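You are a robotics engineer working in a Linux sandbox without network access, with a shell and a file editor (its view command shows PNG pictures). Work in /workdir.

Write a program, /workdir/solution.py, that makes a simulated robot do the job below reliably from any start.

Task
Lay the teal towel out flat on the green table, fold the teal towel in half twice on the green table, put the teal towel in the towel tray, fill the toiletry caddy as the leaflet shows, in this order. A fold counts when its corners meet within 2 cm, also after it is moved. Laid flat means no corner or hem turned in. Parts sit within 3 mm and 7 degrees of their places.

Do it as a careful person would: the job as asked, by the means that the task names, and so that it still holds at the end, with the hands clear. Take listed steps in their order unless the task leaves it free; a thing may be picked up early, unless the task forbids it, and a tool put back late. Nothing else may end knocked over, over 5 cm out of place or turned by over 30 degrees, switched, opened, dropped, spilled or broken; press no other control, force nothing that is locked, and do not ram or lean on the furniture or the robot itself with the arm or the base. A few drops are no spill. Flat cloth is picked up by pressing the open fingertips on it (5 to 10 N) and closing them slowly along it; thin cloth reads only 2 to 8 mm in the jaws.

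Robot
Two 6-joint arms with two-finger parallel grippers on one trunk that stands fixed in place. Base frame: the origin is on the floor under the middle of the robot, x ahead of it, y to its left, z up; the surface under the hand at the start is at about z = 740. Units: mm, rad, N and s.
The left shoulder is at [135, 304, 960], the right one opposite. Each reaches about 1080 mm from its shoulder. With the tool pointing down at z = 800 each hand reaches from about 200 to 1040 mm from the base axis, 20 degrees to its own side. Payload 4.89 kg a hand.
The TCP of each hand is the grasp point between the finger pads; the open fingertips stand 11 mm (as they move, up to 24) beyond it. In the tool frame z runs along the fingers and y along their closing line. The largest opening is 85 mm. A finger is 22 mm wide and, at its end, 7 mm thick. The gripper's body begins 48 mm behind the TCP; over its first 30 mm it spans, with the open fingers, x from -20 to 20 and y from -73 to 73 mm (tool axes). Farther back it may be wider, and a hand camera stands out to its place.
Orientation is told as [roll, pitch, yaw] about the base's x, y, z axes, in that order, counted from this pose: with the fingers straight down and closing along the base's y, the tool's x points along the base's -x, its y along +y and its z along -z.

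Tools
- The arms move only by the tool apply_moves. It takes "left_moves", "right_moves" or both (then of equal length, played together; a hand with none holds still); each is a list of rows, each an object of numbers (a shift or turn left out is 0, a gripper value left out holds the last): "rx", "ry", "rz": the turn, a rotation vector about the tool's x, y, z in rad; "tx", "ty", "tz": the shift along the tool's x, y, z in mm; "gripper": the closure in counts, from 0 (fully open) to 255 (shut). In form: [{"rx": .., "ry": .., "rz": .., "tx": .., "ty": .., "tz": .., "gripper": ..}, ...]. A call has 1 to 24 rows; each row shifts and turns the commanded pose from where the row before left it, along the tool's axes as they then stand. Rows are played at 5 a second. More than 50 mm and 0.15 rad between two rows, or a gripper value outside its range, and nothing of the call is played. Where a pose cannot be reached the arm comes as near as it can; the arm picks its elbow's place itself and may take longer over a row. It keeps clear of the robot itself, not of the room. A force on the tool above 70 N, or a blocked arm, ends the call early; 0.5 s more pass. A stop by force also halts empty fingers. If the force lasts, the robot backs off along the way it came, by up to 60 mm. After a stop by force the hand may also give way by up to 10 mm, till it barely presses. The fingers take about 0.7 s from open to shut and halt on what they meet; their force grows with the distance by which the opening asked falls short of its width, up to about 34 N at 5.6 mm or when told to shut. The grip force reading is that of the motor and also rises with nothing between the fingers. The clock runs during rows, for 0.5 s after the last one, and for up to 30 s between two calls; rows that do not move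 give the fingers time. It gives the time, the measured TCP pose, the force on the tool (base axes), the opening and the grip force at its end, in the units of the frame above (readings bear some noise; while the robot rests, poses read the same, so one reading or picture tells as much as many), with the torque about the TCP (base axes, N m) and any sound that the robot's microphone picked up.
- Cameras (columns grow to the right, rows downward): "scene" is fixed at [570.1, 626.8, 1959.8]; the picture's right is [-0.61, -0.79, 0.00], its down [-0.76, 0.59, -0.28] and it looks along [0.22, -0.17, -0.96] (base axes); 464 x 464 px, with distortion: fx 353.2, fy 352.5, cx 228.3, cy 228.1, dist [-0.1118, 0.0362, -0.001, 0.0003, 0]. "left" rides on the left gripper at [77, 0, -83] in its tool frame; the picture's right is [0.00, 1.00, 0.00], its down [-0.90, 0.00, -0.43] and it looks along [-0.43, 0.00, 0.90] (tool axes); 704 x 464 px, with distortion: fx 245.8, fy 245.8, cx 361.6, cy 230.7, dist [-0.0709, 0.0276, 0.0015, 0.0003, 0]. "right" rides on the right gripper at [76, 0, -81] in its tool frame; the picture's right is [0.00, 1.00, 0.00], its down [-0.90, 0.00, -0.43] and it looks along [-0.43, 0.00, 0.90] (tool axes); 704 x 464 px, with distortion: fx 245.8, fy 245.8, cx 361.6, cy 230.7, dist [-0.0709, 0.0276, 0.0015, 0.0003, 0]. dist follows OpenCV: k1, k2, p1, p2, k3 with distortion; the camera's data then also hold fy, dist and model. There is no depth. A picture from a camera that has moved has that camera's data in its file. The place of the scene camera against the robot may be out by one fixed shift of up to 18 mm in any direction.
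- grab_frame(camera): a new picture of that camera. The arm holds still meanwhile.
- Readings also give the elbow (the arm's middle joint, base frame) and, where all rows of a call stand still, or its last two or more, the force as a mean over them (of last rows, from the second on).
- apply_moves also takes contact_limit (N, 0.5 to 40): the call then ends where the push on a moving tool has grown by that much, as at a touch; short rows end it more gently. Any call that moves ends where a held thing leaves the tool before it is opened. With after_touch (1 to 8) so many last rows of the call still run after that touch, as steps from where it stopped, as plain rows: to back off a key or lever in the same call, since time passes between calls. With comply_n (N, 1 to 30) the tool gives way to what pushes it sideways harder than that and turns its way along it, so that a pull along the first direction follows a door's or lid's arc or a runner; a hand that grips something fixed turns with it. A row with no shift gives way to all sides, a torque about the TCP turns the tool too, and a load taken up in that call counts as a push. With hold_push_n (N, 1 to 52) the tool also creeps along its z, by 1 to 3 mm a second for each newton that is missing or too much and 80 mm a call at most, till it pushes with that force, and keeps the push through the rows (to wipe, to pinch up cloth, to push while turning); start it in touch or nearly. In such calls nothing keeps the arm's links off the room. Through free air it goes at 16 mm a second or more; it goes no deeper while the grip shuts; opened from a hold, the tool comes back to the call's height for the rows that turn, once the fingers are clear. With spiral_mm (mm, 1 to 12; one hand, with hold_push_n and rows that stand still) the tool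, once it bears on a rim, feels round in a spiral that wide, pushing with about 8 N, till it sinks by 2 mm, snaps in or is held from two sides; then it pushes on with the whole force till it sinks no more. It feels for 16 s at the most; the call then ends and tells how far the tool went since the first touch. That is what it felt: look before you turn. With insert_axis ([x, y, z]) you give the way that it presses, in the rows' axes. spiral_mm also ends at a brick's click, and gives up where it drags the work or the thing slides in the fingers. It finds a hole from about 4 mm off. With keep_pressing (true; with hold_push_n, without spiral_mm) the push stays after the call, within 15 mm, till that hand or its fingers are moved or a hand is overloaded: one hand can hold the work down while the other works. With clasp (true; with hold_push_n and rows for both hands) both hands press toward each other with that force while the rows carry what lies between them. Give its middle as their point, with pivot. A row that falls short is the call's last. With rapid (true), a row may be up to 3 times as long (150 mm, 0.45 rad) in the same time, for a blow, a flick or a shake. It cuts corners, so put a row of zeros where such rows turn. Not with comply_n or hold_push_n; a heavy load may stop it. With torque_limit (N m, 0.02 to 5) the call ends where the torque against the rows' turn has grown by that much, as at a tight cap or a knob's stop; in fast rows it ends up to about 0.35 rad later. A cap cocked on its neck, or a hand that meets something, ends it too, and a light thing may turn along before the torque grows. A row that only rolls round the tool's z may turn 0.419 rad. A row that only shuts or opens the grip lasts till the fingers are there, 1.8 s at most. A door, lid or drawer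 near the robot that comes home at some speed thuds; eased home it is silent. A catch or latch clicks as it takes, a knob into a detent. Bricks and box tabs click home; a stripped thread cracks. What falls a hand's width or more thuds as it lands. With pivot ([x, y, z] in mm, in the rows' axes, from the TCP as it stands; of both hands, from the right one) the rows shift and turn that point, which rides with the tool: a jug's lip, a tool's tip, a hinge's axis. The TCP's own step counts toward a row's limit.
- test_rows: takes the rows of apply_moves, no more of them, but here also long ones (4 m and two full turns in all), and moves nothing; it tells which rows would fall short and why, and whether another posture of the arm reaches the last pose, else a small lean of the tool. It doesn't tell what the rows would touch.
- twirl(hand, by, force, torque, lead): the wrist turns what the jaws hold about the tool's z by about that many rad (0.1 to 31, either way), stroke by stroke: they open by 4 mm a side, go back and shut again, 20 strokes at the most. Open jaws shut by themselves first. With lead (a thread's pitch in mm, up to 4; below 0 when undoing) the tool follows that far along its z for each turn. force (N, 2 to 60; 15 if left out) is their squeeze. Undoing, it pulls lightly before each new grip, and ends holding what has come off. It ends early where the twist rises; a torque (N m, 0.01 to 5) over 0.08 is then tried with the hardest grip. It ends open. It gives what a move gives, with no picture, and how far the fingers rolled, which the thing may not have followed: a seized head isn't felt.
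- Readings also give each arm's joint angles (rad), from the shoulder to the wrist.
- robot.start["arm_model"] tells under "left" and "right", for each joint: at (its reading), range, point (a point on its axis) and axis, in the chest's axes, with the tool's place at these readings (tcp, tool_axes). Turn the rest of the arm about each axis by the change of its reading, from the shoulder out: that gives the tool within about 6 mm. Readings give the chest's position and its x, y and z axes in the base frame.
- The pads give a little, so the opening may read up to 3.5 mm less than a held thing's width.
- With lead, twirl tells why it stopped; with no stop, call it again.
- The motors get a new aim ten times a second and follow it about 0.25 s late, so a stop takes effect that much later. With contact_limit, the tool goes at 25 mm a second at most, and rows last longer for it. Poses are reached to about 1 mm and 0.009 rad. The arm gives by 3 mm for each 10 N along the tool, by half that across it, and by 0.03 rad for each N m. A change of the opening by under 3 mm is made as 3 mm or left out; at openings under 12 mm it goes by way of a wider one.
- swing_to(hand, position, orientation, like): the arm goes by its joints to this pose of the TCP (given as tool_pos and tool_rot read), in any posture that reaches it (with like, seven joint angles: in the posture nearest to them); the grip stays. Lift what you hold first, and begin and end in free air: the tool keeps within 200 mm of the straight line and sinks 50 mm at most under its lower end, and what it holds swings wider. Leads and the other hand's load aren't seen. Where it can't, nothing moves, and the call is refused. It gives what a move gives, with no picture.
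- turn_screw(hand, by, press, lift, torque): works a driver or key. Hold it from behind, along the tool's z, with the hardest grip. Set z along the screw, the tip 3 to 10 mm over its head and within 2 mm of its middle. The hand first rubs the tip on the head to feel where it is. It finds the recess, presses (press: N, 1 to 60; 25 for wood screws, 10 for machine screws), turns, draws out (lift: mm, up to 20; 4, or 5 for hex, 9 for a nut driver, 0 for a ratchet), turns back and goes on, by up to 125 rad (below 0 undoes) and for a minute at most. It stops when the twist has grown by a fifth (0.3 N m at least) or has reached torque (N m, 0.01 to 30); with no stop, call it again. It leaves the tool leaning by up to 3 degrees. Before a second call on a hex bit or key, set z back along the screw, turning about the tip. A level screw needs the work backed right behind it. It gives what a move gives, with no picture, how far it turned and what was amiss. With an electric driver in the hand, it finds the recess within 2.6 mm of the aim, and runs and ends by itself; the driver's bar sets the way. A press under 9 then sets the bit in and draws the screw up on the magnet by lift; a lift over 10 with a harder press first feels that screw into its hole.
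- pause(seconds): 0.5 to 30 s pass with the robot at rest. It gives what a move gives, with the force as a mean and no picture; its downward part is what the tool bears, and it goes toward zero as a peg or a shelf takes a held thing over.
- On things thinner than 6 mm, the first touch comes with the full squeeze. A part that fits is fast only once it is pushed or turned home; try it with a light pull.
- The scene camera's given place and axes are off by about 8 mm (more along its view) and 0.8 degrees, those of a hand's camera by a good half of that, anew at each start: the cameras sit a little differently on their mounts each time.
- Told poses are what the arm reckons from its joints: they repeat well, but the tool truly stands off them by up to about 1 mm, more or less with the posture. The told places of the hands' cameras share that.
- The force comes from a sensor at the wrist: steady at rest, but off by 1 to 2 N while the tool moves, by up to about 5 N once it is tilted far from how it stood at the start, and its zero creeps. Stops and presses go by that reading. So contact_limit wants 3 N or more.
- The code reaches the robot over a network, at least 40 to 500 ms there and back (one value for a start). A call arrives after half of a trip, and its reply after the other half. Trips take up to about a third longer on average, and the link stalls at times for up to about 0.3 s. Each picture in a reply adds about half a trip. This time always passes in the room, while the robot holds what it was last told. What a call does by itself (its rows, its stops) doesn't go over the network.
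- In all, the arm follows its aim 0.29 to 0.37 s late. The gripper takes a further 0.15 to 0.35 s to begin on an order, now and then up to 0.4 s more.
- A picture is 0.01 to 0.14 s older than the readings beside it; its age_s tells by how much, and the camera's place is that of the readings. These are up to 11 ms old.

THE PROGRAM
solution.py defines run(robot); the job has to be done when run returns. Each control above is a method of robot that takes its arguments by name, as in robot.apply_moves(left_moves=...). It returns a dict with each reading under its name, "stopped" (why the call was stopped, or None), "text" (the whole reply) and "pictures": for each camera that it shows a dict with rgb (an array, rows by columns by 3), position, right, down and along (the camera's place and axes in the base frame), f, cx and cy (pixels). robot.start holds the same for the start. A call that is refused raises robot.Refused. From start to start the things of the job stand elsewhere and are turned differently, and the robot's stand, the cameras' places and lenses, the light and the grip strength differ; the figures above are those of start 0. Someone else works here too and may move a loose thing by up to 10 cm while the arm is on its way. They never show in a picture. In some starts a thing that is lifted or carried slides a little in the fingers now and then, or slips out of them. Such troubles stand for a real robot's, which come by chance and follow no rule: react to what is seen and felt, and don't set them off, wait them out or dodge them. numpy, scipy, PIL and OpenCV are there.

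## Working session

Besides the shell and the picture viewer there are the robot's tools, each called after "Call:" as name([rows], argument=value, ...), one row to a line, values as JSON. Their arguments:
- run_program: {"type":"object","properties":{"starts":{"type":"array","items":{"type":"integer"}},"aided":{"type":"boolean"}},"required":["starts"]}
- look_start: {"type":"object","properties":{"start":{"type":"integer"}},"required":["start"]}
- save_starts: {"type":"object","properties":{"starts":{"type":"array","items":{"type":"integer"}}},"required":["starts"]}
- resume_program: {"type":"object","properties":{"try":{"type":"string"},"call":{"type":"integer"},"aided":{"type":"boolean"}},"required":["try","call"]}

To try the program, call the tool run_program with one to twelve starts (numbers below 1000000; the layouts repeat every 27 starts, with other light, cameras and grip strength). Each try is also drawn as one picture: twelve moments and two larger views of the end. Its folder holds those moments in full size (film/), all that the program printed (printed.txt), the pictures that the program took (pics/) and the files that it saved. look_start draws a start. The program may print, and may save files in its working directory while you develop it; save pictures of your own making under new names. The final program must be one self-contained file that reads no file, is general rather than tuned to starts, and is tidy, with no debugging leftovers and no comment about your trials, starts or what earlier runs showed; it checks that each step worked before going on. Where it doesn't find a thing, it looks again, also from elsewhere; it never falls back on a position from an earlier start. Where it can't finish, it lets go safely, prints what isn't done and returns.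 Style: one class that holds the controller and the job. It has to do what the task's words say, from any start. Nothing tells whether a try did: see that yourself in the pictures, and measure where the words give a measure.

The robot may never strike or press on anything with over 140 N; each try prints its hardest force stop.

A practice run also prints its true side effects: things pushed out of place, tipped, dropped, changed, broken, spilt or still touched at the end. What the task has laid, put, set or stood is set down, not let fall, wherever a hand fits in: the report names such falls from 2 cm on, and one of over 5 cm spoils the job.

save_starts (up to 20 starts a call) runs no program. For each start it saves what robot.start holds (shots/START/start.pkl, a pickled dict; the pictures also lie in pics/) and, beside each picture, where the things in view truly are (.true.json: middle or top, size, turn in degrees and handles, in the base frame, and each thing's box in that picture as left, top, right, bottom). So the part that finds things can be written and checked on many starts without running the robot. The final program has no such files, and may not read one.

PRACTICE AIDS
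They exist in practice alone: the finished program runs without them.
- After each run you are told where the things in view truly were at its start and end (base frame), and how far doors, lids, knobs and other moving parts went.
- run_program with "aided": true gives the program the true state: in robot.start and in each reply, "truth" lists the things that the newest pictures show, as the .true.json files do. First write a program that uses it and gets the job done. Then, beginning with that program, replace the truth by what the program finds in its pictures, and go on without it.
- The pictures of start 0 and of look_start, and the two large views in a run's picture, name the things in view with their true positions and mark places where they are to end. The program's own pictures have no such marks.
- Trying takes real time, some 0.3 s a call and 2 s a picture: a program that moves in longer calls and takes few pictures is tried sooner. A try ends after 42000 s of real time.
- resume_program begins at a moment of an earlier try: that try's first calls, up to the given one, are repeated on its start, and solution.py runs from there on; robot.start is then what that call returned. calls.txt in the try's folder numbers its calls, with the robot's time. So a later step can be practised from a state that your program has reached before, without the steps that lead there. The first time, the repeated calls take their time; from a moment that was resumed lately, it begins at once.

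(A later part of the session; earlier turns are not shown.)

```bash
cd /workdir; cat dev/tail1.py dev/tail2.py dev/mk.py dev/build.sh dev/mock.py dev/lg.sh /tmp/ed.py; cat dev/r4.py
```

```text
# ======================= dev harness
import builtins
def print(*a):
    with open('log.txt','a') as f: builtins.print(*a,file=f)
    if str(a[0]).startswith(('RESULT','FAILED')): builtins.print(*a)
np.set_printoptions(precision=1,suppress=True,linewidth=200)
NAMES=dict(zip([p.name for p in PARTS],['shampoo bottle','conditioner bottle','shower gel bottle','body lotion bottle','lip balm tin','cotton bud pot','soap dish','pot lid','lavender soap']))
class Spy:
    def __init__(s,r): s.r=r; s.start=r.start; s.truth={t['name']:t for t in r.start.get('truth') or []}; s.Refused=r.Refused; s.n=0; s.pics=0; s.was={}; s.watch=True; s.hard=''; s.time=0
    def __getattr__(s,name):
        def call(**kw):
            r=getattr(s.r,name)(**kw); s.n+=1; s.time=r.get('time',s.time)
            for t in r.get('truth') or []:
                s.truth[t['name']]=t
                if s.watch and t['name']!='teal towel' and ('centre' in t or 'top' in t):
                    t=dict(t,centre=t.get('centre',t.get('top')))
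                    o=s.was.setdefault(t['name'],t)
                    if norm(np.subtract(t['centre'],o['centre']))>3: print('RESULT MOVED #%d'%s.n,t['name'],np.subtract(t['centre'],o['centre']).round().tolist()); s.was[t['name']]=t
            if 'left_tool_pos' in r:
                extra=[l for l in r['text'].split('chest axes')[-1].split('\n')[1:] if l and 'changed by as much' not in l and 'stops so far' not in l]
                hard=[l for l in extra if 'hardest press' in l]; extra=[l for l in extra if 'hardest press' not in l]
                if hard and hard[0]!=s.hard: s.hard=hard[0]; print('RESULT #%d'%s.n,hard[0])
                if extra or (r['stopped'] and not kw.get('contact_limit')): print('    #%d'%s.n,str(r['stopped'])[:70],'|',' | '.join(extra)[:260])
            return r
        return call
_fit=fit_outline; LASTFIT=[None]
def fit_outline(*a,**k):
    r=_fit(*a,**k); LASTFIT[0]=r; return r
class Dev(Housekeeper):
    def T(s,n): return s.robot.truth.get(NAMES.get(n,n))
    def say(s,*a): print('#%d t%d'%(s.robot.n,s.robot.time),*a)
    def inspect(s,part):
        r=super().inspect(part); t=s.T(part.name)
        s.say('inspect',part.name,r[0],'lying' if r[1] else '', (np.r_[r[0][:2]-t['centre'][:2],r[0][2]-t['foot_top_z'][1]],t['yaw'],t['tilt']) if t else ''); return r
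    def take(s,part,pose,yaw,width):
        r=super().take(part,pose,yaw,width); s.say(' take',r,'check',LASTFIT[0][0][:2]-pose[:2],'%.2f'%LASTFIT[0][1],'at',s.pose('left')[0]-pose[:3],'open',s.opening('left'),s.reading['left_gripper_force']); return r
    def settle(s,point,axes,drop):
        n=s.robot.n; super().settle(point,axes,drop); p,R=s.pose('left'); s.say('  settle',s.robot.n-n,point-p-drop*R[:,2])
    def track_caddy(s,views):
        old=s.caddy.copy(); r=super().track_caddy(views); s.say('  caddy',r,'%.2f'%LASTFIT[0][1],(s.caddy-old)*[1,1,1,57.3]); return r
    def seat(s,part,axes,drop,offset):
        r=super().seat(part,axes,drop,offset); p,R=s.pose('left')
        s.say(' seat',r,'foot over caddy top %.1f'%(p[2]-drop-s.caddy[2]),'xy',(p+drop*R[:,2])[:2]-s.place_of(part),'F',s.reading['left_force'],'open',s.opening('left')); return r
    def report(s):
        c=s.T('toiletry caddy')
        if not c: return
        a=math.radians(c['yaw']); print('caddy',c['centre'],c['yaw'],c['tilt'])
        for p in PARTS:
            t=s.T(p.name); print('  %-15s'%p.name,turned(np.subtract(t['centre'][:2],c['centre'][:2]),-a)-p.place,t['foot_top_z'],'yaw',wrap(t['yaw']-c['yaw'],360),'tilt',t['tilt'])
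def fmt(a): return '('+','.join('%d'%round(x) for x in np.ravel(a))+')'
class DevT(Dev):
    def tw(s,tag):
        t=s.T('teal towel')
        if not t: return s.say(tag)
        K=np.array(t['own_corners']); Q=np.c_[s.on_table(K),K[:,2]-740]
        s.say(tag,' '.join(fmt(q) for q in Q),'open',t['lies_open'],'top',int(t['top_z']-740))
        return Q
    def see_towel(s,*a,**k):
        r=super().see_towel(*a,**k); s.save(); s.tw('SEE'); print('      area %.3f'%(r.area/295/410),'box',fmt(np.sort(cv2.minAreaRect(r.line.astype(np.float32))[1])),'room %d'%s.room(r.line).min(),' '.join(fmt(c.point)+'f%.0f'%c.flaw for c in r.corners)); return r
    def corner_near(s,views,point,*a):
        try: r=super().corner_near(views,point,*a)
        finally: s.tw('NEAR '+fmt(point))
        print('      found',r[0].point,'f%.0f'%r[0].flaw); return r
    def pinch(s,poses,*a,**k):
        try: super().pinch(poses,*a,**k)
        finally: s.say('pinch',*[h[0]+fmt(s.tip(h))+' o%.1f'%s.opening(h) for h in poses],'|',*['x%d l%.2f'%(wrap(math.degrees(s.heading-bearing(p[1][:,0])),360),norm(p[1][:2,2])) for p in poses.values()])
    def carry(s,*st,**k):
        try: super().carry(*st,**k)
        finally:
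            e={h:s.pose(h)[0]-st[-1][h][0] for h in st[-1]}
            s.tw(' carry '+' '.join(h[0]+fmt(s.tip(h))+(' OFF'+fmt(e[h]) if norm(e[h])>6 else '')+(' F%d'%norm(s.reading[h+'_force']) if norm(s.reading[h+'_force'])>6 else '') for h in st[0])+' |')
    def lay_tail(s,*a):
        r=super().lay_tail(*a); c=r[0]; s.say('tail',fmt(c.point),'f%.0f'%c.flaw,'in %.0f'%math.degrees(bearing(c.inward)),'d %.0f'%r[1]); return r
    def do_caddy(s):
        s.robot.watch=False; super().do_caddy()
    def calibrate(s,h):
        super().calibrate(h); s.say('cal',h,s.caddy*[1,1,1,57.3],s.mount[h]*[1,1,1,57.3,57.3,57.3],'%.2f'%LASTFIT[0][1])
    def save(s):
        import pickle,zlib
        open('state.bin','wb').write(zlib.compress(pickle.dumps({k:({PARTS.index(p):x for p,x in v.items()} if k=='last_seen' else v) for k,v in s.__dict__.items() if k in('mount','tints','table_z','origin','heading','board','caddy','last_seen')})))
    def load(s,blob):
        import pickle,zlib,base64
        s.__dict__.update(pickle.loads(zlib.decompress(base64.b64decode(blob)))); s.last_seen={PARTS[i]:x for i,x in s.last_seen.items()}
    def slide(s,*a):
        s.tw(' preslide'); super().slide(*a); s.tw(' slid')
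    def lower_edge(s,*a):
        r=super().lower_edge(*a); s.say('  lower',r*[1,1,57.3]); return r
    def take_side(s,*a):
        r=super().take_side(*a); s.tw(' side inset %.0f l%s o%.1f'%(r,fmt(s.tip('left')),s.opening('left'))); return r
    def label_facing(s,part,pose,views):
        r=super().label_facing(part,pose,views); t=s.T(part.name); s.say('  label err',t and '%.0f'%wrap(math.degrees(r)+90-t['yaw'],360)); return r
    def misplaced(s):
        r=super().misplaced(); print('RESULT misplaced',[p.name for p in r],'t%d'%s.robot.time); s.report(); return r
    def let_go(s,*a):
        super().let_go(*a); s.tw(' letgo')
    def flat_spot(s):
        r=super().flat_spot(); s.say('  flatspot',r*[1,1,57.3]); return r
    def fold_spot(s):
        r=super().fold_spot(); s.say('  foldspot',r*[1,1,57.3]); return r
    def find_tray(s):
        r=super().find_tray(); t=s.T('towel tray inside'); s.say('tray',r if r is None else r*[1,1,57.3],t and (s.on_table(np.array(t['top'])),wrap(math.degrees(s.heading)-t['yaw'],180))); return r
    def gap(s,tag,pairs):
        Q=s.tw(tag)
        if Q is None: return
        if pairs==1:
            m=min(([(0,1),(3,2)],[(0,3),(1,2)]),key=lambda m:sum(norm(Q[i,:2]-Q[j,:2]) for i,j in m))
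            out=sorted((Q[i,0],(Q[i]-Q[j])[:2]*np.sign(Q[i,2]-Q[j,2])) for i,j in m)
            print('RESULT',tag,'top-bottom',[o[1].round() .tolist() for o in out])
        else:
            Q=Q[Q[:,2].argsort()]; print('RESULT',tag,'max %.0f'%max(norm(a[:2]-b[:2]) for a in Q for b in Q),' '.join(fmt(q-Q[0]) for q in Q[1:]))
    def drape(s,*a):
        h=super().drape(*a); s.say('  drape',{n:np.round(c.cell_contents,1).tolist() for n,c in zip(h.__code__.co_freevars,h.__closure__) if n in('lead','width','roll')}); return h
    def is_flat(s,shape):
        r=super().is_flat(shape)
        if r: print('RESULT flat t%d'%s.robot.time)
        return r
    def is_folded(s,shape,size):
        r=super().is_folded(shape,size); s.gap('fold%d %s box%s t%d'%(1+(size[0]<250),r,fmt(np.sort(cv2.minAreaRect(shape.line.astype(np.float32))[1])),s.robot.time),1+(size[0]<250)); return r
    def setup(k):
        k.get_bearings()
        t=k.T('green table'); k.say('table',k.on_table(np.array(t['top'])),'%.2f'%math.degrees(k.heading),'z %.1f'%k.table_z)
        k.say('parts',len(k.last_seen))
import sys,pickle
# usage: mk.py ROUNDS MODE start:variant ...   MODE t (towel) | f (full)
key=lambda n: round(sum(pickle.load(open(f'/workdir/shots/{n}/start.pkl','rb'))['left_tool_pos']),1)
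var={key(a.split(':')[0]):int(a.split(':')[1]) for a in sys.argv[3:]}
open('/workdir/dev/r4.py','w').write(f'''def run(robot):
    k=DevT(Spy(robot)); k.variant=next((v for c,v in {var}.items() if abs(sum(robot.start['left_tool_pos'])-c)<.4),0); print('RESULT variant',k.variant); k.setup()
    try:
        k.do_towel({sys.argv[1]}); print('RESULT towel done t%d'%k.robot.time)
        if {sys.argv[2]=='f'}: k.do_caddy()
        print('RESULT done t%d'%k.robot.time)
    except RuntimeError as e: print('FAILED',e)
    k.clear_away()
''')
print(var)
#!/bin/bash
cd /workdir; cat src/[0-8]*.py dev/tail1.py dev/tail2.py dev/$1.py > solution.py; python3 -m py_compile solution.py; python3 -m pyflakes solution.py 2>/dev/null
import sys,os; sys.path.insert(0,'/workdir'); sys.path.insert(0,'/workdir/dev'); os.chdir('/tmp')
import solution as S
from solution import *
import builtins; print=builtins.print
from vis import truth
import inspect as I
class Mock:
    Refused=Exception
    def __init__(s):
        s.P={'left':[np.array([450.,510,1090]),TOOL_DOWN.copy(),85],'right':[np.array([440.,-420,1070]),attitude(1.5),85]}; s.t=0; s.start=s.read(); s.seen=set()
    def read(s):
        r={'stopped':None,'time':s.t,'text':''}
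        for h,(p,R,o) in s.P.items():
            r[h+'_tool_pos']=p.tolist(); r[h+'_tool_rot']=Rotation.from_matrix(R@TOOL_DOWN).as_euler('xyz').tolist(); r[h+'_opening']=o; r[h+'_force']=[0,0,0]; r[h+'_gripper_force']=20
        return r
    def apply_moves(s,**k):
        for h in HANDS:
            for row in k.get(h+'_moves',[]):
                p,R,o=s.P[h]; t=np.array([row.get(a,0) for a in('tx','ty','tz')]); r=np.array([row.get(a,0) for a in('rx','ry','rz')])
                assert norm(t)<=50*(3 if k.get('rapid') else 1) and norm(r)<=.15,(t,r)
                p=p+R@t; R=R@Rotation.from_rotvec(r).as_matrix()
                if k.get('contact_limit') and p[2]+24*R[2,2]<742 and abs(R[2,2])>.7: p=p+(0,0,742-p[2]-24*R[2,2])
                if 'gripper' in row: assert 0<=row['gripper']<=255; o=max(85-row['gripper']/3,8)
                s.P[h]=[p,R,o]; st,_,w=posture(h,p,R)
                if st>817 or abs(w)>2.97 or st<170:
                    f=[(x.function,x.lineno) for x in I.stack() if x.filename.endswith('solution.py') and x.function not in('call','play','move','carry','go','shift')][:2]
                    if (h,str(f)) not in s.seen: s.seen.add((h,str(f))); print('   reach',h,int(st),round(w,2),f,K.on_table(p).round(),int(p[2]-740))
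        s.t+=.2*max(len(v) for a,v in k.items() if a.endswith('moves'))+.8
        return s.read()
def rect(u,v,a,b): return trace(outside(MAP-(u+a/2,v+b/2),(a,b))<0)
for i in map(int,sys.argv[1:]):
    T=truth(i); K=k=Housekeeper(Mock()); k.heading=PI/4; k.origin=np.array(T['green table']['top'][:2])-421*unit(-PI/4)
    def box(t,size): return outside(turned(k.world(MAP)[...,:2]-t.get('top',t.get('centre'))[:2],-math.radians(t['yaw'])),size)<0
    taken=box(T['towel tray inside'],(240,300))|box(T['toiletries board'],(220,345))|box(T['toiletry caddy'],(200,122))|(MAP[...,1]>550)
    k.clearance=MAP_PITCH*(ndimage.distance_transform_edt(~taken)-ndimage.distance_transform_edt(taken)); c=T['toiletry caddy']; k.caddy=np.r_[c['centre'][:2],769,math.radians(c['yaw'])]
    k.last_seen={p:(np.r_[T[n]['centre'][:2],T[n]['foot_top_z'][1],math.radians(T[n]['yaw'])],False) for p,n in zip(PARTS,NAMES.values())}
    k.look=lambda c='left':None
    fs=k.flat_spot(); fo=k.fold_spot(); print(i,'flat',fs*[1,1,57.3],'fold',fo*[1,1,57.3])
    k.look=lambda c='left',load=None:{'position':k.pose(c)[0]+k.pose(c)[1]@(77,0,-83),'tint':None}
    S.share=lambda v,c,p:(norm(p[...,:2]-p[0,len(p[0])//2,:2])<15).astype(float)
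    k.variant=i%6; real_trace=S.trace
    def fake_trace(m):
        if I.stack()[1].function!='lay_tail': return real_trace(m)
        return Shape(None,[Corner(np.array([k.lane_edge(100)+20,105.]),unit(.6),3)],1)
    S.trace=fake_trace
    for h in ('right','left'):
        c=T['toiletry caddy']; k.look_at(k.world((-330,270)),330,PI/2,hand=h)
        for turn,lean in ((2.5,0),(.5,0),(.5,.5),(-1.3,.5),(-1.7,0)): k.look_at(np.r_[c['centre'][:2],769],210,turn,lean,h)
        k.park(h)
    def near(views,point,within,layers=1):
        if within==100: s=rect(point[0],point[1],200,100); return k.rectangle(s)[0],s
        if within==30: s=rect(point[0],point[1]-203,295,203); return k.rectangle(s)[1],s
        s=rect(point[0]-200,point[1],200,100); return k.rectangle(s)[2],s
    k.corner_near=near
    t=T['towel tray inside']; k.find_tray=lambda:np.r_[k.overview(np.array((300,210)),380) and k.on_table(np.array(t['top'])),math.radians(wrap(45-t['yaw'],180))]
    def srect(sp,a,b): return trace(outside(turned(MAP-placed(sp,(a/2,b/2)),-sp[2]),(a,b))<0)
    k.overview(np.array((-20,230)))
    print('   grips',''.join('-' if g is None else 'B' if abs(posture('right',*g)[2])<1.5 else 't' for g in [k.corner_grip('right',Corner(np.array([u,v]),unit(a),3),PI/4) for u,v,a in [(u,v,a) for u in(-195,-170,-145,-120) for v in (60,105,150) for a in(.2,.7)]])); k.open_out(rect(-80,125,200,150),0); k.withdraw(); k.overview(np.array((-20,230)))
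    s=srect(fs,295,410); e=k.free_end(s); k.spread(k.take_end(*e)); k.withdraw(); k.overview(np.array((-20,230)))
    print('   lane',k.lane_edge(100),k.lane_edge(215),'room',k.room(s.line).min().round(),k.room(srect(fo,295,205).line).min().round()); assert k.is_flat(s)
    b=k.fold_across(e); k.withdraw(); k.overview(b,330)
    b=k.fold_along(srect(fo,295,205)); k.withdraw(); k.overview(b,260)
    k.overview(k.put_in_tray(rect(b[0]-102,b[1]-74,205,147)),300)
    k.pinch({'left':outward('left',k.world((0,200)))}); k.go(*outward('left',k.world((-80,200),640))); k.put_down()
    c=T['toiletry caddy']; k.caddy=np.r_[c['centre'][:2],769,math.radians(c['yaw'])]; k.holds=lambda w:True
    k.park('right'); k.circle(k.world((-480,150))[:2],4)
    for a in np.arange(0,6.28,.8):
        k.last_seen[PARTS[0]]=0; k.stand_up(PARTS[0],np.r_[k.world((-485,45),15),a],[])
    print('   time',int(k.robot.t)); S.trace=real_trace
#!/bin/bash
grep -v "caddy\|force on the tool\|flatspot\|hardest\|stops so far" /workdir/runs/$1/log.txt | sed 's/ open [0-9.]*//; s/ top [0-9]*//; s/^\(#[0-9]*\) t[0-9]* /\1 /' | cut -c1-${2:-130}
import re
def sub(f,a,b,n=1):
    p='/workdir/src/'+f; s=open(p).read(); assert s.count(a)>=1,(f,a); open(p,'w').write(s.replace(a,b) if n==0 else s.replace(a,b,n))
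def between(f,a,z,b):
    p='/workdir/src/'+f; s=open(p).read(); i=s.index(a); j=s.index(z,i) if z else len(s); open(p,'w').write(s[:i]+b+s[j:])
def run(robot):
    k=DevT(Spy(robot)); k.variant=next((v for c,v in {2059.0: 0, 2081.0: 2, 2044.1: 4, 1961.3: 0, 2145.9: 2, 2121.0: 4, 2103.2: 0, 1995.2: 2, 1826.3: 4, 1973.3: 4, 2067.0: 2, 1858.9: 0}.items() if abs(sum(robot.start['left_tool_pos'])-c)<.4),0); print('RESULT variant',k.variant); k.setup()
    try:
        k.do_towel(9); print('RESULT towel done t%d'%k.robot.time)
        if True: k.do_caddy()
        print('RESULT done t%d'%k.robot.time)
    except RuntimeError as e: print('FAILED',e)
    k.clear_away()
```

```bash
cd /workdir; for s in 0 1 7 9 12 13 15 16 18 20 22 26; do echo "== $s"; grep -E "^(RESULT|FAILED)|^the |^there |^no |^a corner" runs/032_start$s/log.txt | grep -v "hardest\|variant" | cut -c1-140; done
```

```text
== 0
a corner of the towel is not where it should be
the fingers met something other than the towel
the fingers met something other than the towel
the towel's lowest corner did not come to lie open
the fingers met something other than the towel
the fingers met something other than the towel
the fingers met something other than the towel
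FAILED the towel does not lie folded in its tray
== 1
the fingers did not catch the towel
the towel slipped from the fingers
the fingers did not catch the towel
no diagonal of the towel was found
the fingers did not catch the towel
the towel's lowest corner did not come to lie open
the towel's lowest corner did not come to lie open
the towel's lowest corner did not come to lie open
the towel's lowest corner did not come to lie open
FAILED the towel does not lie folded in its tray
== 7
the fingers met something other than the towel
the fingers met something other than the towel
the fingers met something other than the towel
the fingers met something other than the towel
RESULT flat t425
RESULT fold1 True box(207,305) t474 top-bottom [[4.0, 1.0], [0.0, 7.0]]
the fingers met something other than the towel
RESULT fold1 True box(208,305) t526 top-bottom [[2.0, -2.0], [0.0, 7.0]]
the fingers met something other than the towel
RESULT fold1 True box(208,304) t572 top-bottom [[2.0, -2.0], [0.0, 6.0]]
the fingers met something other than the towel
FAILED the towel does not lie folded in its tray
== 9
RESULT flat t224
RESULT fold1 True box(208,303) t275 top-bottom [[-1.0, 8.0], [-4.0, 1.0]]
RESULT fold2 True box(149,215) t353 max 23 (6,-8,5) (-6,-3,18) (-14,3,22)
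RESULT fold2 True box(158,215) t420 max 21 (-14,1,3) (-11,9,16) (0,17,19)
RESULT towel done t425
RESULT misplaced [] t959
RESULT done t959
== 12
a corner of the towel is not where it should be
RESULT flat t455
RESULT fold1 True box(208,307) t509 top-bottom [[-6.0, 8.0], [-12.0, -4.0]]
RESULT fold2 False box(205,275) t589 max 206 (174,72,0) (160,84,3) (-9,168,6)
RESULT fold2 False box(209,274) t595 max 206 (174,72,0) (160,84,3) (-9,168,6)
RESULT flat t776
RESULT fold1 True box(208,305) t831 top-bottom [[3.0, 4.0], [-3.0, -0.0]]
FAILED the towel does not lie folded in its tray
== 13
RESULT MOVED #91 conditioner bottle [5.0, -7.0, 0.0]
the fingers did not catch the towel
RESULT flat t285
RESULT fold1 True box(208,303) t339 top-bottom [[6.0, 6.0], [2.0, -1.0]]
the fingers met something other than the towel
RESULT fold1 True box(211,303) t400 top-bottom [[4.0, 2.0], [3.0, -1.0]]
the fingers met something other than the towel
RESULT fold1 True box(211,302) t454 top-bottom [[4.0, 1.0], [3.0, -1.0]]
the fingers met something other than the towel
RESULT fold1 True box(211,303) t508 top-bottom [[5.0, 2.0], [2.0, -2.0]]
RESULT MOVED #210 soap dish [-3.0, -3.0, 0.0]
the fingers met something other than the towel
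RESULT fold1 True box(211,303) t562 top-bottom [[5.0, 2.0], [2.0, -2.0]]
RESULT MOVED #234 soap dish [-4.0, -4.0, 0.0]
RESULT fold2 True box(160,212) t644 max 33 (13,-8,7) (13,14,16) (-1,22,24)
FAILED the towel does not lie folded in its tray
== 15
RESULT flat t224
RESULT fold1 True box(210,302) t275 top-bottom [[-0.0, 3.0], [-5.0, -1.0]]
RESULT fold2 True box(150,219) t354 max 26 (-13,-18,1) (-18,-13,14) (-22,-13,20)
RESULT fold2 False box(160,208) t414 max 27 (-23,6,0) (-22,13,8) (-23,14,14)
RESULT fold2 False box(160,209) t419 max 27 (-23,6,0) (-22,13,8) (-23,14,14)
there is no room for taking the towel
there is no room for taking the towel
there is no room for taking the towel
there is no room for taking the towel
FAILED the towel does not lie folded in its tray
== 16
RESULT flat t272
RESULT fold1 True box(207,305) t324 top-bottom [[-0.0, 6.0], [1.0, 1.0]]
RESULT fold2 True box(149,208) t407 max 16 (-2,-9,5) (-3,3,14) (-10,4,23)
RESULT fold2 False box(147,206) t470 max 22 (4,-17,0) (5,-12,13) (10,-20,25)
RESULT fold2 False box(150,204) t475 max 22 (4,-17,0) (5,-12,13) (10,-20,25)
there is no room for taking the towel
there is no room for taking the towel
there is no room for taking the towel
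FAILED the towel does not lie folded in its tray
== 18
RESULT flat t218
RESULT fold1 True box(209,306) t266 top-bottom [[-1.0, -1.0], [-7.0, -0.0]]
the fingers met something other than the towel
RESULT fold1 True box(208,303) t318 top-bottom [[-1.0, -4.0], [-6.0, 1.0]]
the fingers met something other than the towel
RESULT fold1 True box(208,304) t365 top-bottom [[-1.0, -4.0], [-6.0, 1.0]]
the fingers met something other than the towel
RESULT fold1 True box(208,305) t411 top-bottom [[-1.0, -4.0], [-6.0, 1.0]]
the fingers met something other than the towel
RESULT fold1 True box(210,305) t456 top-bottom [[-1.0, -4.0], [-6.0, 1.0]]
the fingers met something other than the towel
RESULT fold1 True box(209,304) t502 top-bottom [[-1.0, -4.0], [-6.0, 1.0]]
the fingers met something other than the towel
RESULT fold1 True box(210,303) t548 top-bottom [[-1.0, -4.0], [-6.0, 1.0]]
the fingers met something other than the towel
FAILED the towel does not lie folded in its tray
== 20
RESULT MOVED #46 towel tray inside [4.0, -1.0, 0.0]
RESULT MOVED #46 towel tray [4.0, -1.0, 0.0]
RESULT flat t349
RESULT fold1 True box(207,303) t395 top-bottom [[-1.0, 4.0], [-4.0, -1.0]]
RESULT fold2 True box(152,211) t472 max 15 (-1,-13,4) (-8,-9,9) (-10,-1,22)
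RESULT fold2 False box(148,209) t535 max 20 (-5,-6,22) (9,-12,23) (-6,1,23)
RESULT fold2 True box(149,211) t540 max 20 (-5,-6,22) (9,-12,23) (-6,1,23)
RESULT towel done t544
FAILED the soap dish did not go into its place
== 22
RESULT flat t269
RESULT fold1 True box(209,305) t318 top-bottom [[0.0, 6.0], [-1.0, -1.0]]
the fingers met something other than the towel
RESULT fold1 True box(211,301) t371 top-bottom [[1.0, -1.0], [-1.0, -1.0]]
the fingers met something other than the towel
RESULT MOVED #169 soap dish [-3.0, -4.0, 0.0]
RESULT fold1 True box(210,303) t419 top-bottom [[1.0, -1.0], [-1.0, -1.0]]
the fingers met something other than the towel
RESULT fold1 True box(209,303) t467 top-bottom [[1.0, -0.0], [-1.0, -1.0]]
the fingers met something other than the towel
RESULT fold1 True box(210,303) t515 top-bottom [[1.0, -1.0], [-1.0, -1.0]]
the fingers met something other than the towel
RESULT fold1 True box(210,303) t562 top-bottom [[-0.0, -0.0], [-1.0, -1.0]]
the fingers met something other than the towel
FAILED the towel does not lie folded in its tray
== 26
the fingers met something other than the towel
the fingers met something other than the towel
the fingers met something other than the towel
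the fingers met something other than the towel
the fingers met something other than the towel
the fingers met something other than the towel
the fingers met something other than the towel
the fingers met something other than the towel
the fingers met something other than the towel
FAILED the towel does not lie folded in its tray
```

```bash
cd /workdir; ls runs/032_start16 runs/032_start9; du -sh runs; df -h /workdir | tail -1; cat dev/foldstat.py | head -40; cat dev/replay.py
```

```text
runs/032_start16:
calls.txt
film.png
log.txt
printed.txt
solution.py
state.bin

runs/032_start9:
calls.txt
film.png
log.txt
printed.txt
solution.py
state.bin
131M	runs
/dev/vda        252G  1.8G   80G   3% /
import re,glob,sys,numpy as np
np.set_printoptions(precision=0,suppress=True,linewidth=200)
tup=lambda l:np.array([[float(x) for x in m.split(',')] for m in re.findall(r'\((-?\d+,-?\d+,-?\d+)\)',l)])
rows=[]
for run in sys.argv[1:]:
  for f in sorted(glob.glob(f'/workdir/runs/{run}_start*/log.txt')):
    L=open(f).read().split('\n')
    for i,l in enumerate(L):
        if ' side inset' not in l: continue
        inset=float(l.split('inset')[1].split()[0]); o=re.search(r' o([\d.]+)',l).group(1); S=tup(l)
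        lo=next((j for j in range(i,min(i+12,len(L))) if '  lower' in L[j]),None)
        if lo is None or 'carry' not in L[lo+1] or 'letgo' not in L[lo+2]: print(f[14:-8],'broken'); continue
        spot=np.array([float(x) for x in L[lo].split('[')[1].strip('] ').split()])
        C=tup(L[lo+1]); tip=C[1]; Q=tup(L[lo+2])[:4]; held=np.argsort(np.linalg.norm(S[1:,:2]-S[0,:2],axis=1)); top,bot=held[:2],held[2:]
        N=tup(next(L[j] for j in range(lo,i,-1) if 'NEAR' in L[j]))[-4:]
        d=Q[top,:2].mean(0)-Q[bot,:2].mean(0)
        mx=max(np.linalg.norm(a[:2]-b[:2]) for a in Q for b in Q)
        print(f[14:-8].ljust(12),'inset',inset,'true',S[0,1]-S[1:][top,1].mean(),'o',o,'top-bot',d,'max %.0f'%mx,'| toppair',Q[top[0],:2]-Q[top[1],:2],'botpair',Q[bot[0],:2]-Q[bot[1],:2],'| bot-spot',N[bot,:2].mean(0)-spot[:2],'slid',Q[bot,:2].mean(0)-N[bot,:2].mean(0),'top-tip',Q[top,:2].mean(0)-tip[:2])
        if mx<45: rows.append(d)
print(np.mean(rows,0),np.std(rows,0),len(rows))
# offline views from a try's pictures:  k,view=open_try('032_start16'); view(call)
import sys,json,pickle,zlib,glob,os,numpy as np,cv2
from PIL import Image
exec(''.join(open(f).read() for f in sorted(glob.glob('/workdir/src/[0-8]*.py'))))
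np.set_printoptions(precision=1,suppress=True,linewidth=200)
def open_try(name):
    d='/workdir/runs/'+name
    pics=[os.path.basename(f)[:-4] for f in sorted(glob.glob(d+'/pics/*.png')) if not os.path.basename(f).startswith('000')]
    calls=[int(l.split()[0]) for l in open(d+'/calls.txt') if 'grab_frame' in l]
    class R: start={}
    k=Housekeeper(R); k.__dict__.update(pickle.loads(zlib.decompress(open(d+'/state.bin','rb').read()))); k.last_seen={PARTS[i]:x for i,x in k.last_seen.items()}
    def view(call,opening=85):
        p=pics[max(i for i,c in enumerate(calls) if c<=call)]; j=json.load(open(f'{d}/pics/{p}.json')); cam=p.split('_')[1]
        j={a:np.array(b) if isinstance(b,list) else b for a,b in j.items()}; j['rgb']=np.array(Image.open(f'{d}/pics/{p}.png').convert('RGB'))
        A=np.array([-.9*j['down']-.43*j['along'],j['right'],-.43*j['down']+.9*j['along']]).T; u,_,v=np.linalg.svd(A); A=u@v
        k.reading={cam+'_tool_pos':j['position']-A@(77,0,-83),cam+'_tool_rot':Rotation.from_matrix(A@TOOL_DOWN).as_euler('xyz'),cam+'_opening':opening}
        R.grab_frame=staticmethod(lambda camera:{'pictures':{camera:j}})
        return k.look(cam)
    return k,view
```

```bash
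cd /workdir; dev/lg.sh 032_start16 170 | head -90
```

```text
RESULT variant 2
#15 cal right [ 679.2 -137.5  768.9 -140.2] [-1.6  2.   2.6  0.2 -0.1 -0. ] 0.97
#28 cal left [ 678.9 -137.2  768.9 -140.2] [ 3.5 -6.8 -0.8  0.2 -0.4 -0.6] 0.98
#38 table [ 10.  421.9] 45.00 z 739.9
#38 parts 9
#42 SEE (89,302,3) (-46,243,2) (-108,280,9) (129,130,6)
      area 0.257 box (209,211) room 49 (-88,155)f20 (-111,284)f25 (-26,287)f27 (83,301)f20 (132,132)f4 (42,100)f16
#46 pinch l(118,141,3) o6.4 | x54 l0.00
#50  carry l(-180,81,591) | (-181,143,345) (-195,54,90) (-152,39,205) (-180,79,588)
#52  carry l(222,176,170) | (142,242,3) (-177,88,3) (13,189,3) (223,175,167)
#55 tail (-178,89) f6 in 34 d 465
#60 pinch r(-158,98,4) o6.9 | x170 l0.00
#63  carry r(-235,126,380) l(206,-36,380) | (75,15,179) (-252,125,376) (-114,47,155) (207,-36,378)
#64  carry r(-151,362,56) l(292,200,56) | (95,78,10) (-166,356,52) (-89,116,3) (294,201,54)
#66  letgo (93,80,10) (-166,356,52) (-90,117,3) (289,205,9)
#70 NEAR (-95,125) (93,80,10) (-166,356,52) (-90,117,3) (289,205,9)
      found [-89.6 117.3] f4
#74 pinch l(-82,136,3) o3.6 | x-76 l0.00
#75  carry l(94,142,456) r(-130,141,460) | (-172,201,84) (-129,125,460) (105,143,455) (98,177,64)
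#76  carry r(-130,-85,424) l(94,-84,425) | (-158,5,52) (-133,-100,424) (105,-85,421) (117,-39,38)
#78  carry r(-158,215,104) l(94,215,105) | (-209,-17,-112) (-155,199,102) (105,215,101) (83,-10,-138)
#79   drape {'lead': -22.5, 'roll': 1.6, 'width': 250.2}
#80  carry r(-156,392,15) l(95,414,14) | (-189,34,9) (-150,377,13) (107,414,14) (109,30,3)
#82  letgo (-189,34,9) (-157,442,3) (104,442,5) (109,30,3)
#87 SEE (-189,34,9) (-157,442,3) (104,442,5) (109,30,3)
      area 1.006 box (300,423) room 21 (-190,31)f3 (-170,453)f8 (101,444)f4 (109,30)f4
#89 NEAR (109,30) (-189,34,9) (-157,442,3) (104,442,5) (109,30,3)
      found [108.7  29.3] f5
#93 pinch r(-172,42,5) o4.1 l(93,40,4) o6.0 | x-9 l0.00 x0 l0.00
#94  carry r(-173,50,276) l(93,52,276) | (-187,51,283) (-188,247,3) (105,249,5) (109,50,275)
#95  carry r(-174,-85,424) l(91,-84,424) | (-189,-82,429) (-189,-81,35) (104,-61,34) (107,-87,423)
#96  carry r(-175,215,105) l(91,214,105) | (-189,213,112) (-180,-17,-142) (113,-14,-135) (108,213,103)
#97   drape {'lead': 1.3, 'roll': 0.0, 'width': 266.0}
#98  carry r(-175,415,13) l(91,415,13) | (-187,411,20) (-185,32,7) (112,33,3) (107,413,15)
#100  letgo (-185,449,6) (-185,32,7) (112,33,3) (106,447,10)
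#105 SEE (-185,449,6) (-185,32,7) (112,33,3) (106,447,10)
      area 1.024 box (300,423) room 24 (-187,30)f4 (-189,451)f7 (105,451)f4 (111,33)f4
RESULT flat t272
#105   foldspot [-146.   14.    0.]
#107 NEAR (111,33) (-185,449,6) (-185,32,7) (112,33,3) (106,447,10)
      found [110.8  34.3] f4
#111 pinch r(-170,41,4) o3.6 l(95,44,4) o7.1 | x-8 l0.00 x0 l0.00
#112  carry r(-170,51,276) l(96,55,276) | (-172,259,3) (-180,52,280) (113,53,274) (120,254,10)
#113  carry r(-132,-85,425) l(133,-85,425) | (-126,-43,22) (-143,-83,426) (149,-87,423) (167,-52,38)
#114  carry r(-133,214,104) l(134,216,107) | (-117,3,-151) (-143,213,109) (151,215,105) (176,-2,-130)
#115   drape {'lead': 18.6, 'roll': 0.0, 'width': 265.4}
#116  carry r(-133,248,165) l(133,229,165) | (-131,21,5) (-144,247,169) (151,229,163) (165,27,3)
#117 NEAR (149,14) (-131,21,5) (-143,246,169) (151,229,163) (165,27,3)
      found [165.3  25.8] f5
#117   lower [165.3  25.8   1.3]
#118  carry r(-117,46,24) l(151,52,24) | (-131,21,5) (-127,46,28) (168,51,22) (165,27,3)
#120  letgo (-131,21,5) (-131,27,15) (165,27,9) (164,26,3)
#125 SEE (-131,21,5) (-131,27,15) (165,27,9) (164,26,3)
      area 0.501 box (207,305) room 10 (-133,23)f5 (-145,226)f8 (160,232)f3 (166,26)f7
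#125 fold1 True box(207,305) t324 (-131,21,5) (-131,27,15) (165,27,9) (164,26,3)
RESULT fold1 True box(207,305) t324 top-bottom [[-0.0, 6.0], [1.0, 1.0]]
#125  preslide (-131,21,5) (-131,27,15) (165,27,9) (164,26,3)
#131  slid (-131,-24,-3) (-131,-19,15) (166,-19,0) (166,-17,-6)
#135 NEAR (-145,177) (-131,-24,-3) (-131,-19,15) (166,-19,0) (166,-17,-6)
      found [-131.4  183. ] f5
#142 pinch r(-117,150,5) o8.4 | x-86 l0.22
#142  side inset 17 l(-110,-4,10) o11.2 (-129,-22,14) (-130,-18,19) (161,-16,3) (160,-15,-3)
#143  carry r(-88,150,66) l(-87,-1,69) | (-105,-20,75) (-107,-16,79) (161,-17,3) (160,-15,-3)
#144  carry r(-152,-44,310) l(-2,-45,290) | (4,-67,302) (-1,-68,303) (26,-46,43) (21,-76,44)
#146  carry r(-152,158,111) l(0,148,105) | (3,126,118) (-2,126,118) (40,65,6) (38,56,12)
#147 NEAR (16,48) (3,126,118) (-2,126,118) (40,65,6) (38,56,12)
      found [38.6 56.3] f6
#147   lower [38.6 56.3  0.3]
#148  carry r(-130,94,32) l(22,83,32) | (33,63,44) (28,60,45) (40,53,6) (38,44,12)
#152  letgo (37,56,19) (30,57,28) (40,53,5) (38,44,10)
#157 SEE (37,56,19) (30,57,28) (40,53,5) (38,44,10)
      area 0.244 box (149,208) room 46 (-165,67)f14 (-158,197)f7 (46,194)f5 (39,47)f6
#157 fold2 True box(149,208) t407 (37,56,19) (30,57,28) (40,53,5) (38,44,10)
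RESULT fold2 True box(149,208) t407 max 16 (-2,-9,5) (-3,3,14) (-10,4,23)
#161 tray [334.  213.1 -20. ] (array([335.3, 212.6]), -19.998713616975976)
#161  preslide (37,56,19) (30,57,28) (40,53,5) (38,44,10)
#167  slid (38,-37,0) (33,-38,15) (41,-24,-24) (38,-34,-24)
#171 NEAR (39,-42) (38,-37,0) (33,-38,15) (41,-24,-24) (38,-34,-24)
      found [ 35.1 -35.9] f8
#175  carry l(-63,42,245) | (-37,17,262) (-40,26,261) (-37,34,250) (-38,8,257)
#177  carry l(305,186,228) | (277,162,244) (286,164,243) (291,162,233) (266,170,239)
#178  carry l(254,157,48) | (226,143,74) (236,143,70) (237,138,60) (215,152,70)
#184 SEE (117,105,16) (122,97,28) (117,100,3) (113,117,3)
      area 0.216 box (147,206) room -2 (116,105)f14 (244,242)f14 (343,170)f10 (202,28)f9
#184 fold2 False box(147,206) t470 (117,105,16) (122,97,28) (117,100,3) (113,117,3)
RESULT fold2 False box(147,206) t470 max 22 (4,-17,0) (5,-12,13) (10,-20,25)
#188 SEE (117,105,16) (122,97,28) (117,100,3) (113,117,3)
      area 0.219 box (150,204) room -2 (204,28)f9 (111,109)f13 (246,243)f13 (345,171)f10
#188 fold2 False box(150,204) t475 (117,105,16) (122,97,28) (117,100,3) (113,117,3)
RESULT fold2 False box(150,204) t475 max 22 (4,-17,0) (5,-12,13) (10,-20,25)
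```

```bash
cd /workdir; python3 dev/foldstat.py 030 031 032 | cut -c1-220; cat dev/r5.py | cut -c1-250
```

```text
030_start12  inset 20.0 true 11.5 o 13.2 top-bot [-6.  2.] max 16 | toppair [-5. 13.] botpair [ 6. -6.] | bot-spot [-2.  2.] slid [ 0. -2.] top-tip [ 12. -24.]
030_start22  inset 17.0 true 18.0 o 11.5 top-bot [-4. -2.] max 13 | toppair [ 2. -5.] botpair [  2. -13.] | bot-spot [0. 5.] slid [ 0. -6.] top-tip [ 14. -28.]
030_start5   inset 21.0 true 15.0 o 6.0 top-bot [-1.  8.] max 15 | toppair [-9.  9.] botpair [ 1. -4.] | bot-spot [-2.  2.] slid [ 1. -9.] top-tip [ 20. -24.]
032_start12  inset 20.0 true 4.0 o 4.8 top-bot [-11.  90.] max 206 | toppair [-168.   85.] botpair [174.  73.] | bot-spot [-80. -47.] slid [ -2. -10.] top-tip [-71.  10.]
032_start12  inset 20.0 true 17.0 o 5.2 top-bot [-12.  -4.] max 19 | toppair [-4.  1.] botpair [ 5. 15.] | bot-spot [4. 6.] slid [ 0. -3.] top-tip [ 12. -28.]
032_start13  inset 24.0 true 15.0 o 5.1 top-bot [-0. 22.] max 34 | toppair [-14.   8.] botpair [13. -9.] | bot-spot [-8.  4.] slid [ -2. -21.] top-tip [ 14. -21.]
032_start15  inset 21.0 true 22.0 o 4.7 top-bot [-14.  -4.] max 26 | toppair [4. 0.] botpair [13. 18.] | bot-spot [10. 11.] slid [  0. -10.] top-tip [ 18. -29.]
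032_start16  inset 17.0 true 16.0 o 11.2 top-bot [-6.  8.] max 15 | toppair [-7.  1.] botpair [-2. -9.] | bot-spot [0. 4.] slid [  0. -12.] top-tip [ 12. -26.]
032_start20  inset 19.0 true 10.0 o 5.1 top-bot [-9.  2.] max 16 | toppair [ 2. -8.] botpair [ 0. 13.] | bot-spot [-0.  6.] slid [  1. -13.] top-tip [ 12. -31.]
032_start9   inset 19.0 true 15.0 o 4.9 top-bot [-13.   4.] max 23 | toppair [-8.  5.] botpair [-6.  8.] | bot-spot [-2.  2.] slid [  0. -13.] top-tip [  4. -32.]
[-7.  4.] [5. 8.] 9
def run(robot):
    k=DevT(Spy(robot)); k.load('eJxrYJn6iZUBDGqnaPSw5uaX5pVMATFZclLTSqb0iOWV5hZU6sUn5xel6uWW5pRkJhYVJVZO6eGJL0pNzs8rLikqTS6ZMnlKDytY5ZQe9rwUiJLJU7wZWqc4MyZNaZ8SNEXDm9GbrXVKBnsPa0pJZUEqSAtTmsWUzg6ILHMPo80UPz8/r/9AACa8GUqmJHU6G0y6o9a+mme/vWBAue5EbfYDG5
    P=builtins.print
    p0,R0=k.pose('left'); tip=p0+TIP*R0[:,2]; yaw=coordinates('left',p0,R0)[3]
    def rows(poses):
        at=k.pose('right'); out=[]
        for p,R in poses:
            a,b=coordinates('right',*at),coordinates('right',*within_reach('right',p,R))
            for x in np.linspace(a,b,5)[1:]:
                n=x[:3],attitude(x[3],x[4:]); c=np.r_[(n[0]-at[0])@at[1],Rotation.from_matrix(at[1].T@n[1]).as_rotvec()]; at=n
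                out.append(dict(zip(('tx','ty','tz','rx','ry','rz'),c.tolist())))
        return out
    for lean,dv,dz in ((0,0,0),(.3,0,0),(.6,0,0),(.6,-50,0),(.6,0,60)):
        t=tip+k.world((0,dv),dz)-k.world((0,0))
        k.go(*aim('left',t,yaw,azimuth('left',t),lean)); P('L',lean,dv,dz,k.tip('left'),'elbow',k.on_table(np.array(k.reading['left_elbow'])),k.reading['left_elbow'][2]-740)
        for v in (50,100,150):
            line=''
            for u in (-200,-170,-140):
                for turn in (0,PI+.25):
                    w=k.world((u,v)); s=azimuth('right',w); p,R=aim('right',w,s+turn-.3*(turn==0)+PI*0,s+wrap(turn,PI)) if turn else aim('right',w,s,s)
                    line+=' '
                    for h in (0,60,130,180):
                        x=robot.test_rows(right_moves=rows([(p+h*UP,R)]))['text']
                        line+='.' if 'every row' in x else ('X' if 'other arm' in x else '?') if '4' in x.split('(')[0] else 'o'
                line+=' |'
            P('  v',v,line)
    P(robot.test_rows(right_moves=rows([(p+h*UP,R)])).keys(), k.reading.keys())
```

```bash
cd /workdir; cat runs/033_start26/printed.txt | cut -c1-400 | head -40; grep -rh "out of reach" runs/03*/log.txt runs/03*/calls.txt | cut -c1-260 | head -10; cat runs/034_start26/printed.txt | cut -c1-200 | head -30
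```

```text
taken
TEST right hand would fall short: row 1, 2 (row 1: the arm would meet the other arm; short by 13.0 mm and 0.07 rad; another posture of the arm reaches the last pose)
straight back
TEST every row is in reach
up
TEST right hand would fall short: row 1, 2, 3 (row 1: the arm would meet the other arm; short by 32.0 mm and 0.0 rad; no clear posture reaches the last pose from here)
toward L
TEST every row is in reach
time: 128.0
left_tool_pos: [932.7, 637.2, 934.6]
left_tool_rot: [0.039, 0.002, -1.293]
left_force: [-0.1, 0.0, 0.7]
left_ft_torque: [-0.03, -0.04, 0.0]
left_opening: 5.2
left_gripper_force: 6.3
left_joint angles: [-0.394, 1.166, 0.0, 0.291, 1.496, 1.569, -1.686]
left_elbow: [423.1, 563.0, 1127.9]
right_tool_pos: [577.5, 393.3, 913.3]
right_tool_rot: [0.023, 0.443, -1.997]
right_force: [0.1, -0.6, -0.4]
right_ft_torque: [0.1, 0.0, -0.01]
right_opening: 85.3
right_gripper_force: 0.1
right_joint angles: [0.838, 1.075, 0.0, 0.681, 2.187, 1.461, 2.862]
right_elbow: [305.1, -138.1, 1161.9]
right hand out of reach, approached as far as the arm can: row 1 (row 1: the arm would meet the other arm; short by 13.0 mm and 0.07 rad)
right joints allow a turn about the tool's z of: [0.175, -3.84]
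chest position: [0.2, 0.1, 959.9]
chest axes: [[1.0, 0.0, 0.0], [0.0, 1.0, 0.0], [0.0, 0.0, 1.0]]
L 0 0 0 [189.6 176.  170.8] elbow [-226.1 -129.9] 388.0
  v 50  XXXX XXXX | XXXX .oXX | XXXX .... |
  v 100  .XXX .... | ..XX .... | ..XX .... |
  v 150  .... .... | .... .... | .... .... |
L 0.3 0 0 [191.5 174.9 169.5] elbow [-275.6 -156.6] 482.79999999999995
  v 50  ..XX .... | ...X .... | .... .... |
  v 100  .... .... | .... .... | .... .... |
  v 150  .... .... | .... .... | .... .... |
L 0.6 0 0 [189.6 175.5 170.4] elbow [-299.7 -170.6] 514.0999999999999
  v 50  .... .... | .... .... | .... .... |
  v 100  .... .... | .... .... | .... .... |
  v 150  .... .... | .... .... | .... .... |
L 0.6 -50 0 [190.3 125.4 170.5] elbow [-309.7 -190.4] 530.0999999999999
  v 50  .... .... | .... .... | .... .... |
  v 100  .... .... | .... .... | .... .... |
  v 150  .... .... | .... .... | .... .... |
L 0.6 0 60 [190.3 175.7 230.6] elbow [-316.8 -176.2] 532.0999999999999
  v 50  .... .... | .... .... | .... .... |
  v 100  .... .... | .... .... | .... .... |
  v 150  .... .... | .... .... | .... .... |
dict_keys(['stopped', 'text', 'every row is in reach', 'truth', 'pictures']) dict_keys(['stopped', 'text', 'time', 'left_tool_pos', 'left_tool_rot', 'left_force', 'left_ft_torque', 'left_opening', 'le
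```

```bash
cd /workdir; dev/lg.sh 032_start7 150 | sed -n 4,60p
```

```text
#39 table [  1.6 422.5] 44.83 z 739.4
#39 parts 9
#43 SEE (80,302,3) (-55,244,2) (-117,281,9) (120,130,6)
      area 0.258 box (210,212) room 109 (-46,173)f19 (-98,155)f19 (-115,280)f32 (-35,287)f27 (65,313)f27 (75,298)f28 (73,307)f21 (99,243)f25 (92,278)f
#47 pinch l(109,140,3) o5.9 | x53 l0.00
#51  carry l(-201,81,590) | (-197,150,348) (-210,67,101) (-161,55,212) (-202,82,594)
#53  carry l(202,175,171) | (131,251,3) (-191,77,3) (-24,174,3) (200,176,175)
#56 tail (-192,78) f3 in 36 d 465
#60 pinch r(-198,91,115) o35.6 | x166 l0.33
the fingers met something other than the towel
#68  letgo (0,408,3) (-53,85,5) (-43,264,3) (-11,445,29)
#73 SEE (0,408,3) (-53,85,5) (-43,264,3) (-11,445,29)
      area 0.509 box (241,404) room 25 (-204,313)f9 (-24,454)f10 (61,414)f9 (-39,49)f9
#77 pinch l(-43,91,65) o34.7 | x49 l0.00
the fingers met something other than the towel
#86 SEE (0,408,3) (-53,85,5) (-43,264,3) (-11,445,29)
      area 0.501 box (237,404) room 28 (-199,309)f7 (-13,454)f10 (65,417)f10 (-31,50)f7
#90 pinch l(-183,304,6) o6.7 | x-106 l0.00
#93  carry l(-199,80,590) | (-227,79,221) (-290,12,299) (-234,63,443) (-280,73,388)
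#95  carry l(201,176,169) | (-3,207,4) (-22,183,3) (117,187,50) (159,311,3)
#100  carry l(-200,79,592) | (-163,47,222) (-173,122,283) (-166,82,443) (-243,-22,396)
#102  carry l(140,264,209) OFF(15,-108,39) | (105,283,3) (88,332,3) (183,201,83) (159,220,3)
#104 tail (140,190) f7 in 128 d 203
#106  carry l(20,301,90) OFF(1,0,50) | (105,283,3) (88,333,2) (93,213,66) (135,234,21)
#108  letgo (105,283,3) (88,333,2) (92,212,65) (134,235,22)
#112 pinch l(124,203,64) o35.3 | x-3 l0.00
the fingers met something other than the towel
#122 SEE (105,283,3) (88,333,2) (92,212,65) (134,235,22)
      area 0.216 box (176,194) room 96 (-36,318)f16 (155,299)f7 (130,225)f250 (128,184)f9
#125 pinch l(5,307,109) o35.3 | x10 l0.00
the fingers met something other than the towel
#134 SEE (105,283,3) (88,333,2) (92,212,65) (134,235,22)
      area 0.216 box (176,194) room 94 (155,300)f6 (130,224)f114 (128,183)f12
#138 pinch l(92,214,15) o7.6 | x-143 l0.00
#141  carry l(-203,78,591) | (-242,32,310) (-245,19,344) (-203,81,591) (-179,31,591)
#143  carry l(197,176,169) | (19,178,3) (53,161,20) (197,179,168) (217,126,163)
#148  carry l(-205,81,590) | (-151,126,308) (-195,86,164) (-128,102,304) (-244,116,588)
#150  carry l(136,266,208) OFF(15,-109,37) | (79,264,3) (-144,95,14) (106,190,4) (102,307,203)
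#152 tail (-145,92) f6 in 37 d 418
#156 pinch r(-125,101,9) o5.3 | x-26 l0.55
#159  carry r(-249,125,381) l(147,-19,380) | (27,55,137) (-252,126,390) (-77,-19,204) (116,-60,376)
#160  carry r(-166,360,55) l(235,214,56) | (28,84,3) (-168,359,64) (-24,123,4) (196,179,52)
#162  letgo (22,84,3) (-169,360,64) (-38,119,5) (243,234,43)
#166 NEAR (-110,125) (22,84,3) (-169,360,64) (-38,119,5) (243,234,43)
      found [-44.4 128.1] f18
#170 pinch l(-40,147,5) o6.4 | x-69 l0.00
#171  carry l(80,142,456) r(-146,140,459) | (-163,139,57) (-153,141,465) (106,134,456) (116,151,65)
#172  carry r(-159,-80,425) OFF(-6,-12,0) l(79,-85,425) | (-157,-69,22) (-166,-74,428) (103,-97,424) (120,-39,38)
#174  carry r(-181,215,104) l(79,215,105) | (-186,9,-139) (-183,215,114) (105,206,104) (100,-14,-138)
#175   drape {'lead': 2.6, 'roll': 0.0, 'width': 261.0}
#176  carry r(-182,434,12) l(78,432,12) | (-196,47,3) (-183,434,21) (104,424,12) (100,48,6)
#178  letgo (-196,47,3) (-190,461,4) (98,465,6) (100,48,6)
#183 SEE (-196,47,3) (-190,461,4) (98,465,6) (100,48,6)
      area 1.028 box (302,424) room 24 (-198,44)f6 (-195,459)f6 (98,467)f6 (102,46)f5
RESULT flat t425
#183   foldspot [-209.   14.    0.]
#185 NEAR (102,46) (-196,47,3) (-190,461,4) (98,465,6) (100,48,6)
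```

```bash
cd /workdir; for s in 12 13 9 15 20; do echo == $s; dev/lg.sh 032_start$s 170 | grep -B9 "side inset" | grep -v RESULT | tail -20 | grep "area\|slid\|found\|side\|pinch"; done
```

```text
== 12
      area 0.510 box (208,307) room 38 (-152,38)f13 (-151,232)f7 (153,236)f4 (154,28)f8
#173  preslide (157,30,3) (145,27,10) (-147,34,6) (-141,26,3)
#179  slid (156,-20,-20) (146,-29,-13) (-148,-20,-11) (-141,-20,-22)
      found [-140.3  171. ] f5
#190 pinch r(-127,138,3) o10.8 | x-90 l0.22
#190  side inset 20 l(-124,-5,10) o4.8 (153,-21,-16) (143,-28,-10) (-146,-10,10) (-140,-8,-18)
      area 0.509 box (208,305) room 37 (-140,30)f7 (-150,235)f8 (155,241)f7 (158,34)f6
#293  preslide (160,34,3) (158,34,11) (-134,31,9) (-137,27,3)
#299  slid (161,-16,-7) (158,-19,0) (-136,-22,1) (-137,-24,-7)
      found [-139.3  180.8] f5
#310 pinch r(-125,148,4) o9.2 | x-89 l0.22
#310  side inset 20 l(-118,-5,10) o5.2 (156,-14,-4) (153,-17,3) (-134,-22,18) (-135,-22,15)
== 13
      area 0.506 box (211,303) room 16 (-214,-28)f6 (-214,182)f3 (82,183)f7 (84,-19)f8
#219  preslide (-210,-22,11) (-215,-24,6) (81,-19,-4) (83,-21,3)
#224  slid (-210,-22,11) (-215,-24,6) (80,-19,-4) (83,-21,4)
      found [-213.1  182.8] f6
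#235 pinch r(-198,149,6) o7.7 | x-98 l0.22
#235  side inset 24 l(-194,-5,10) o5.1 (-210,-19,17) (-216,-21,15) (80,-19,-4) (83,-21,4)
== 9
      area 0.504 box (208,303) room 30 (-193,14)f11 (-202,219)f8 (100,232)f5 (108,27)f4
#107  preslide (-187,22,15) (-187,14,10) (110,24,3) (106,25,10)
#113  slid (-189,-17,14) (-187,-24,9) (109,-13,1) (106,-13,7)
      found [-193.5  182.9] f3
#124 pinch r(-178,150,6) o10.7 | x-92 l0.22
#124  side inset 19 l(-168,-4,10) o4.9 (-188,-16,16) (-187,-22,16) (104,-8,3) (101,-8,9)
== 15
      area 0.506 box (210,302) room 15 (-215,40)f7 (-215,241)f7 (87,242)f3 (88,35)f5
#107  preslide (-208,38,9) (-208,35,3) (89,36,4) (84,35,13)
#113  slid (-209,-26,1) (-208,-27,-5) (90,-25,-8) (85,-30,1)
      found [-204.5  177.5] f4
#124 pinch r(-190,144,4) o10.5 | x-86 l0.22
#124  side inset 21 l(-188,-4,9) o4.7 (-208,-27,19) (-206,-25,16) (87,-25,-4) (82,-27,5)
== 20
      area 0.503 box (207,303) room 15 (-186,28)f10 (-185,232)f7 (115,236)f3 (117,28)f5
#147  preslide (-178,31,15) (-176,27,3) (119,31,3) (114,29,9)
#153  slid (-179,-21,9) (-177,-20,-8) (120,-15,-7) (117,-18,-2)
      found [-176.7  180.4] f4
#164 pinch r(-162,147,5) o8.8 | x-86 l0.22
#164  side inset 19 l(-155,-4,10) o5.1 (-176,-21,19) (-169,-7,9) (117,-14,-4) (113,-16,1)
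```

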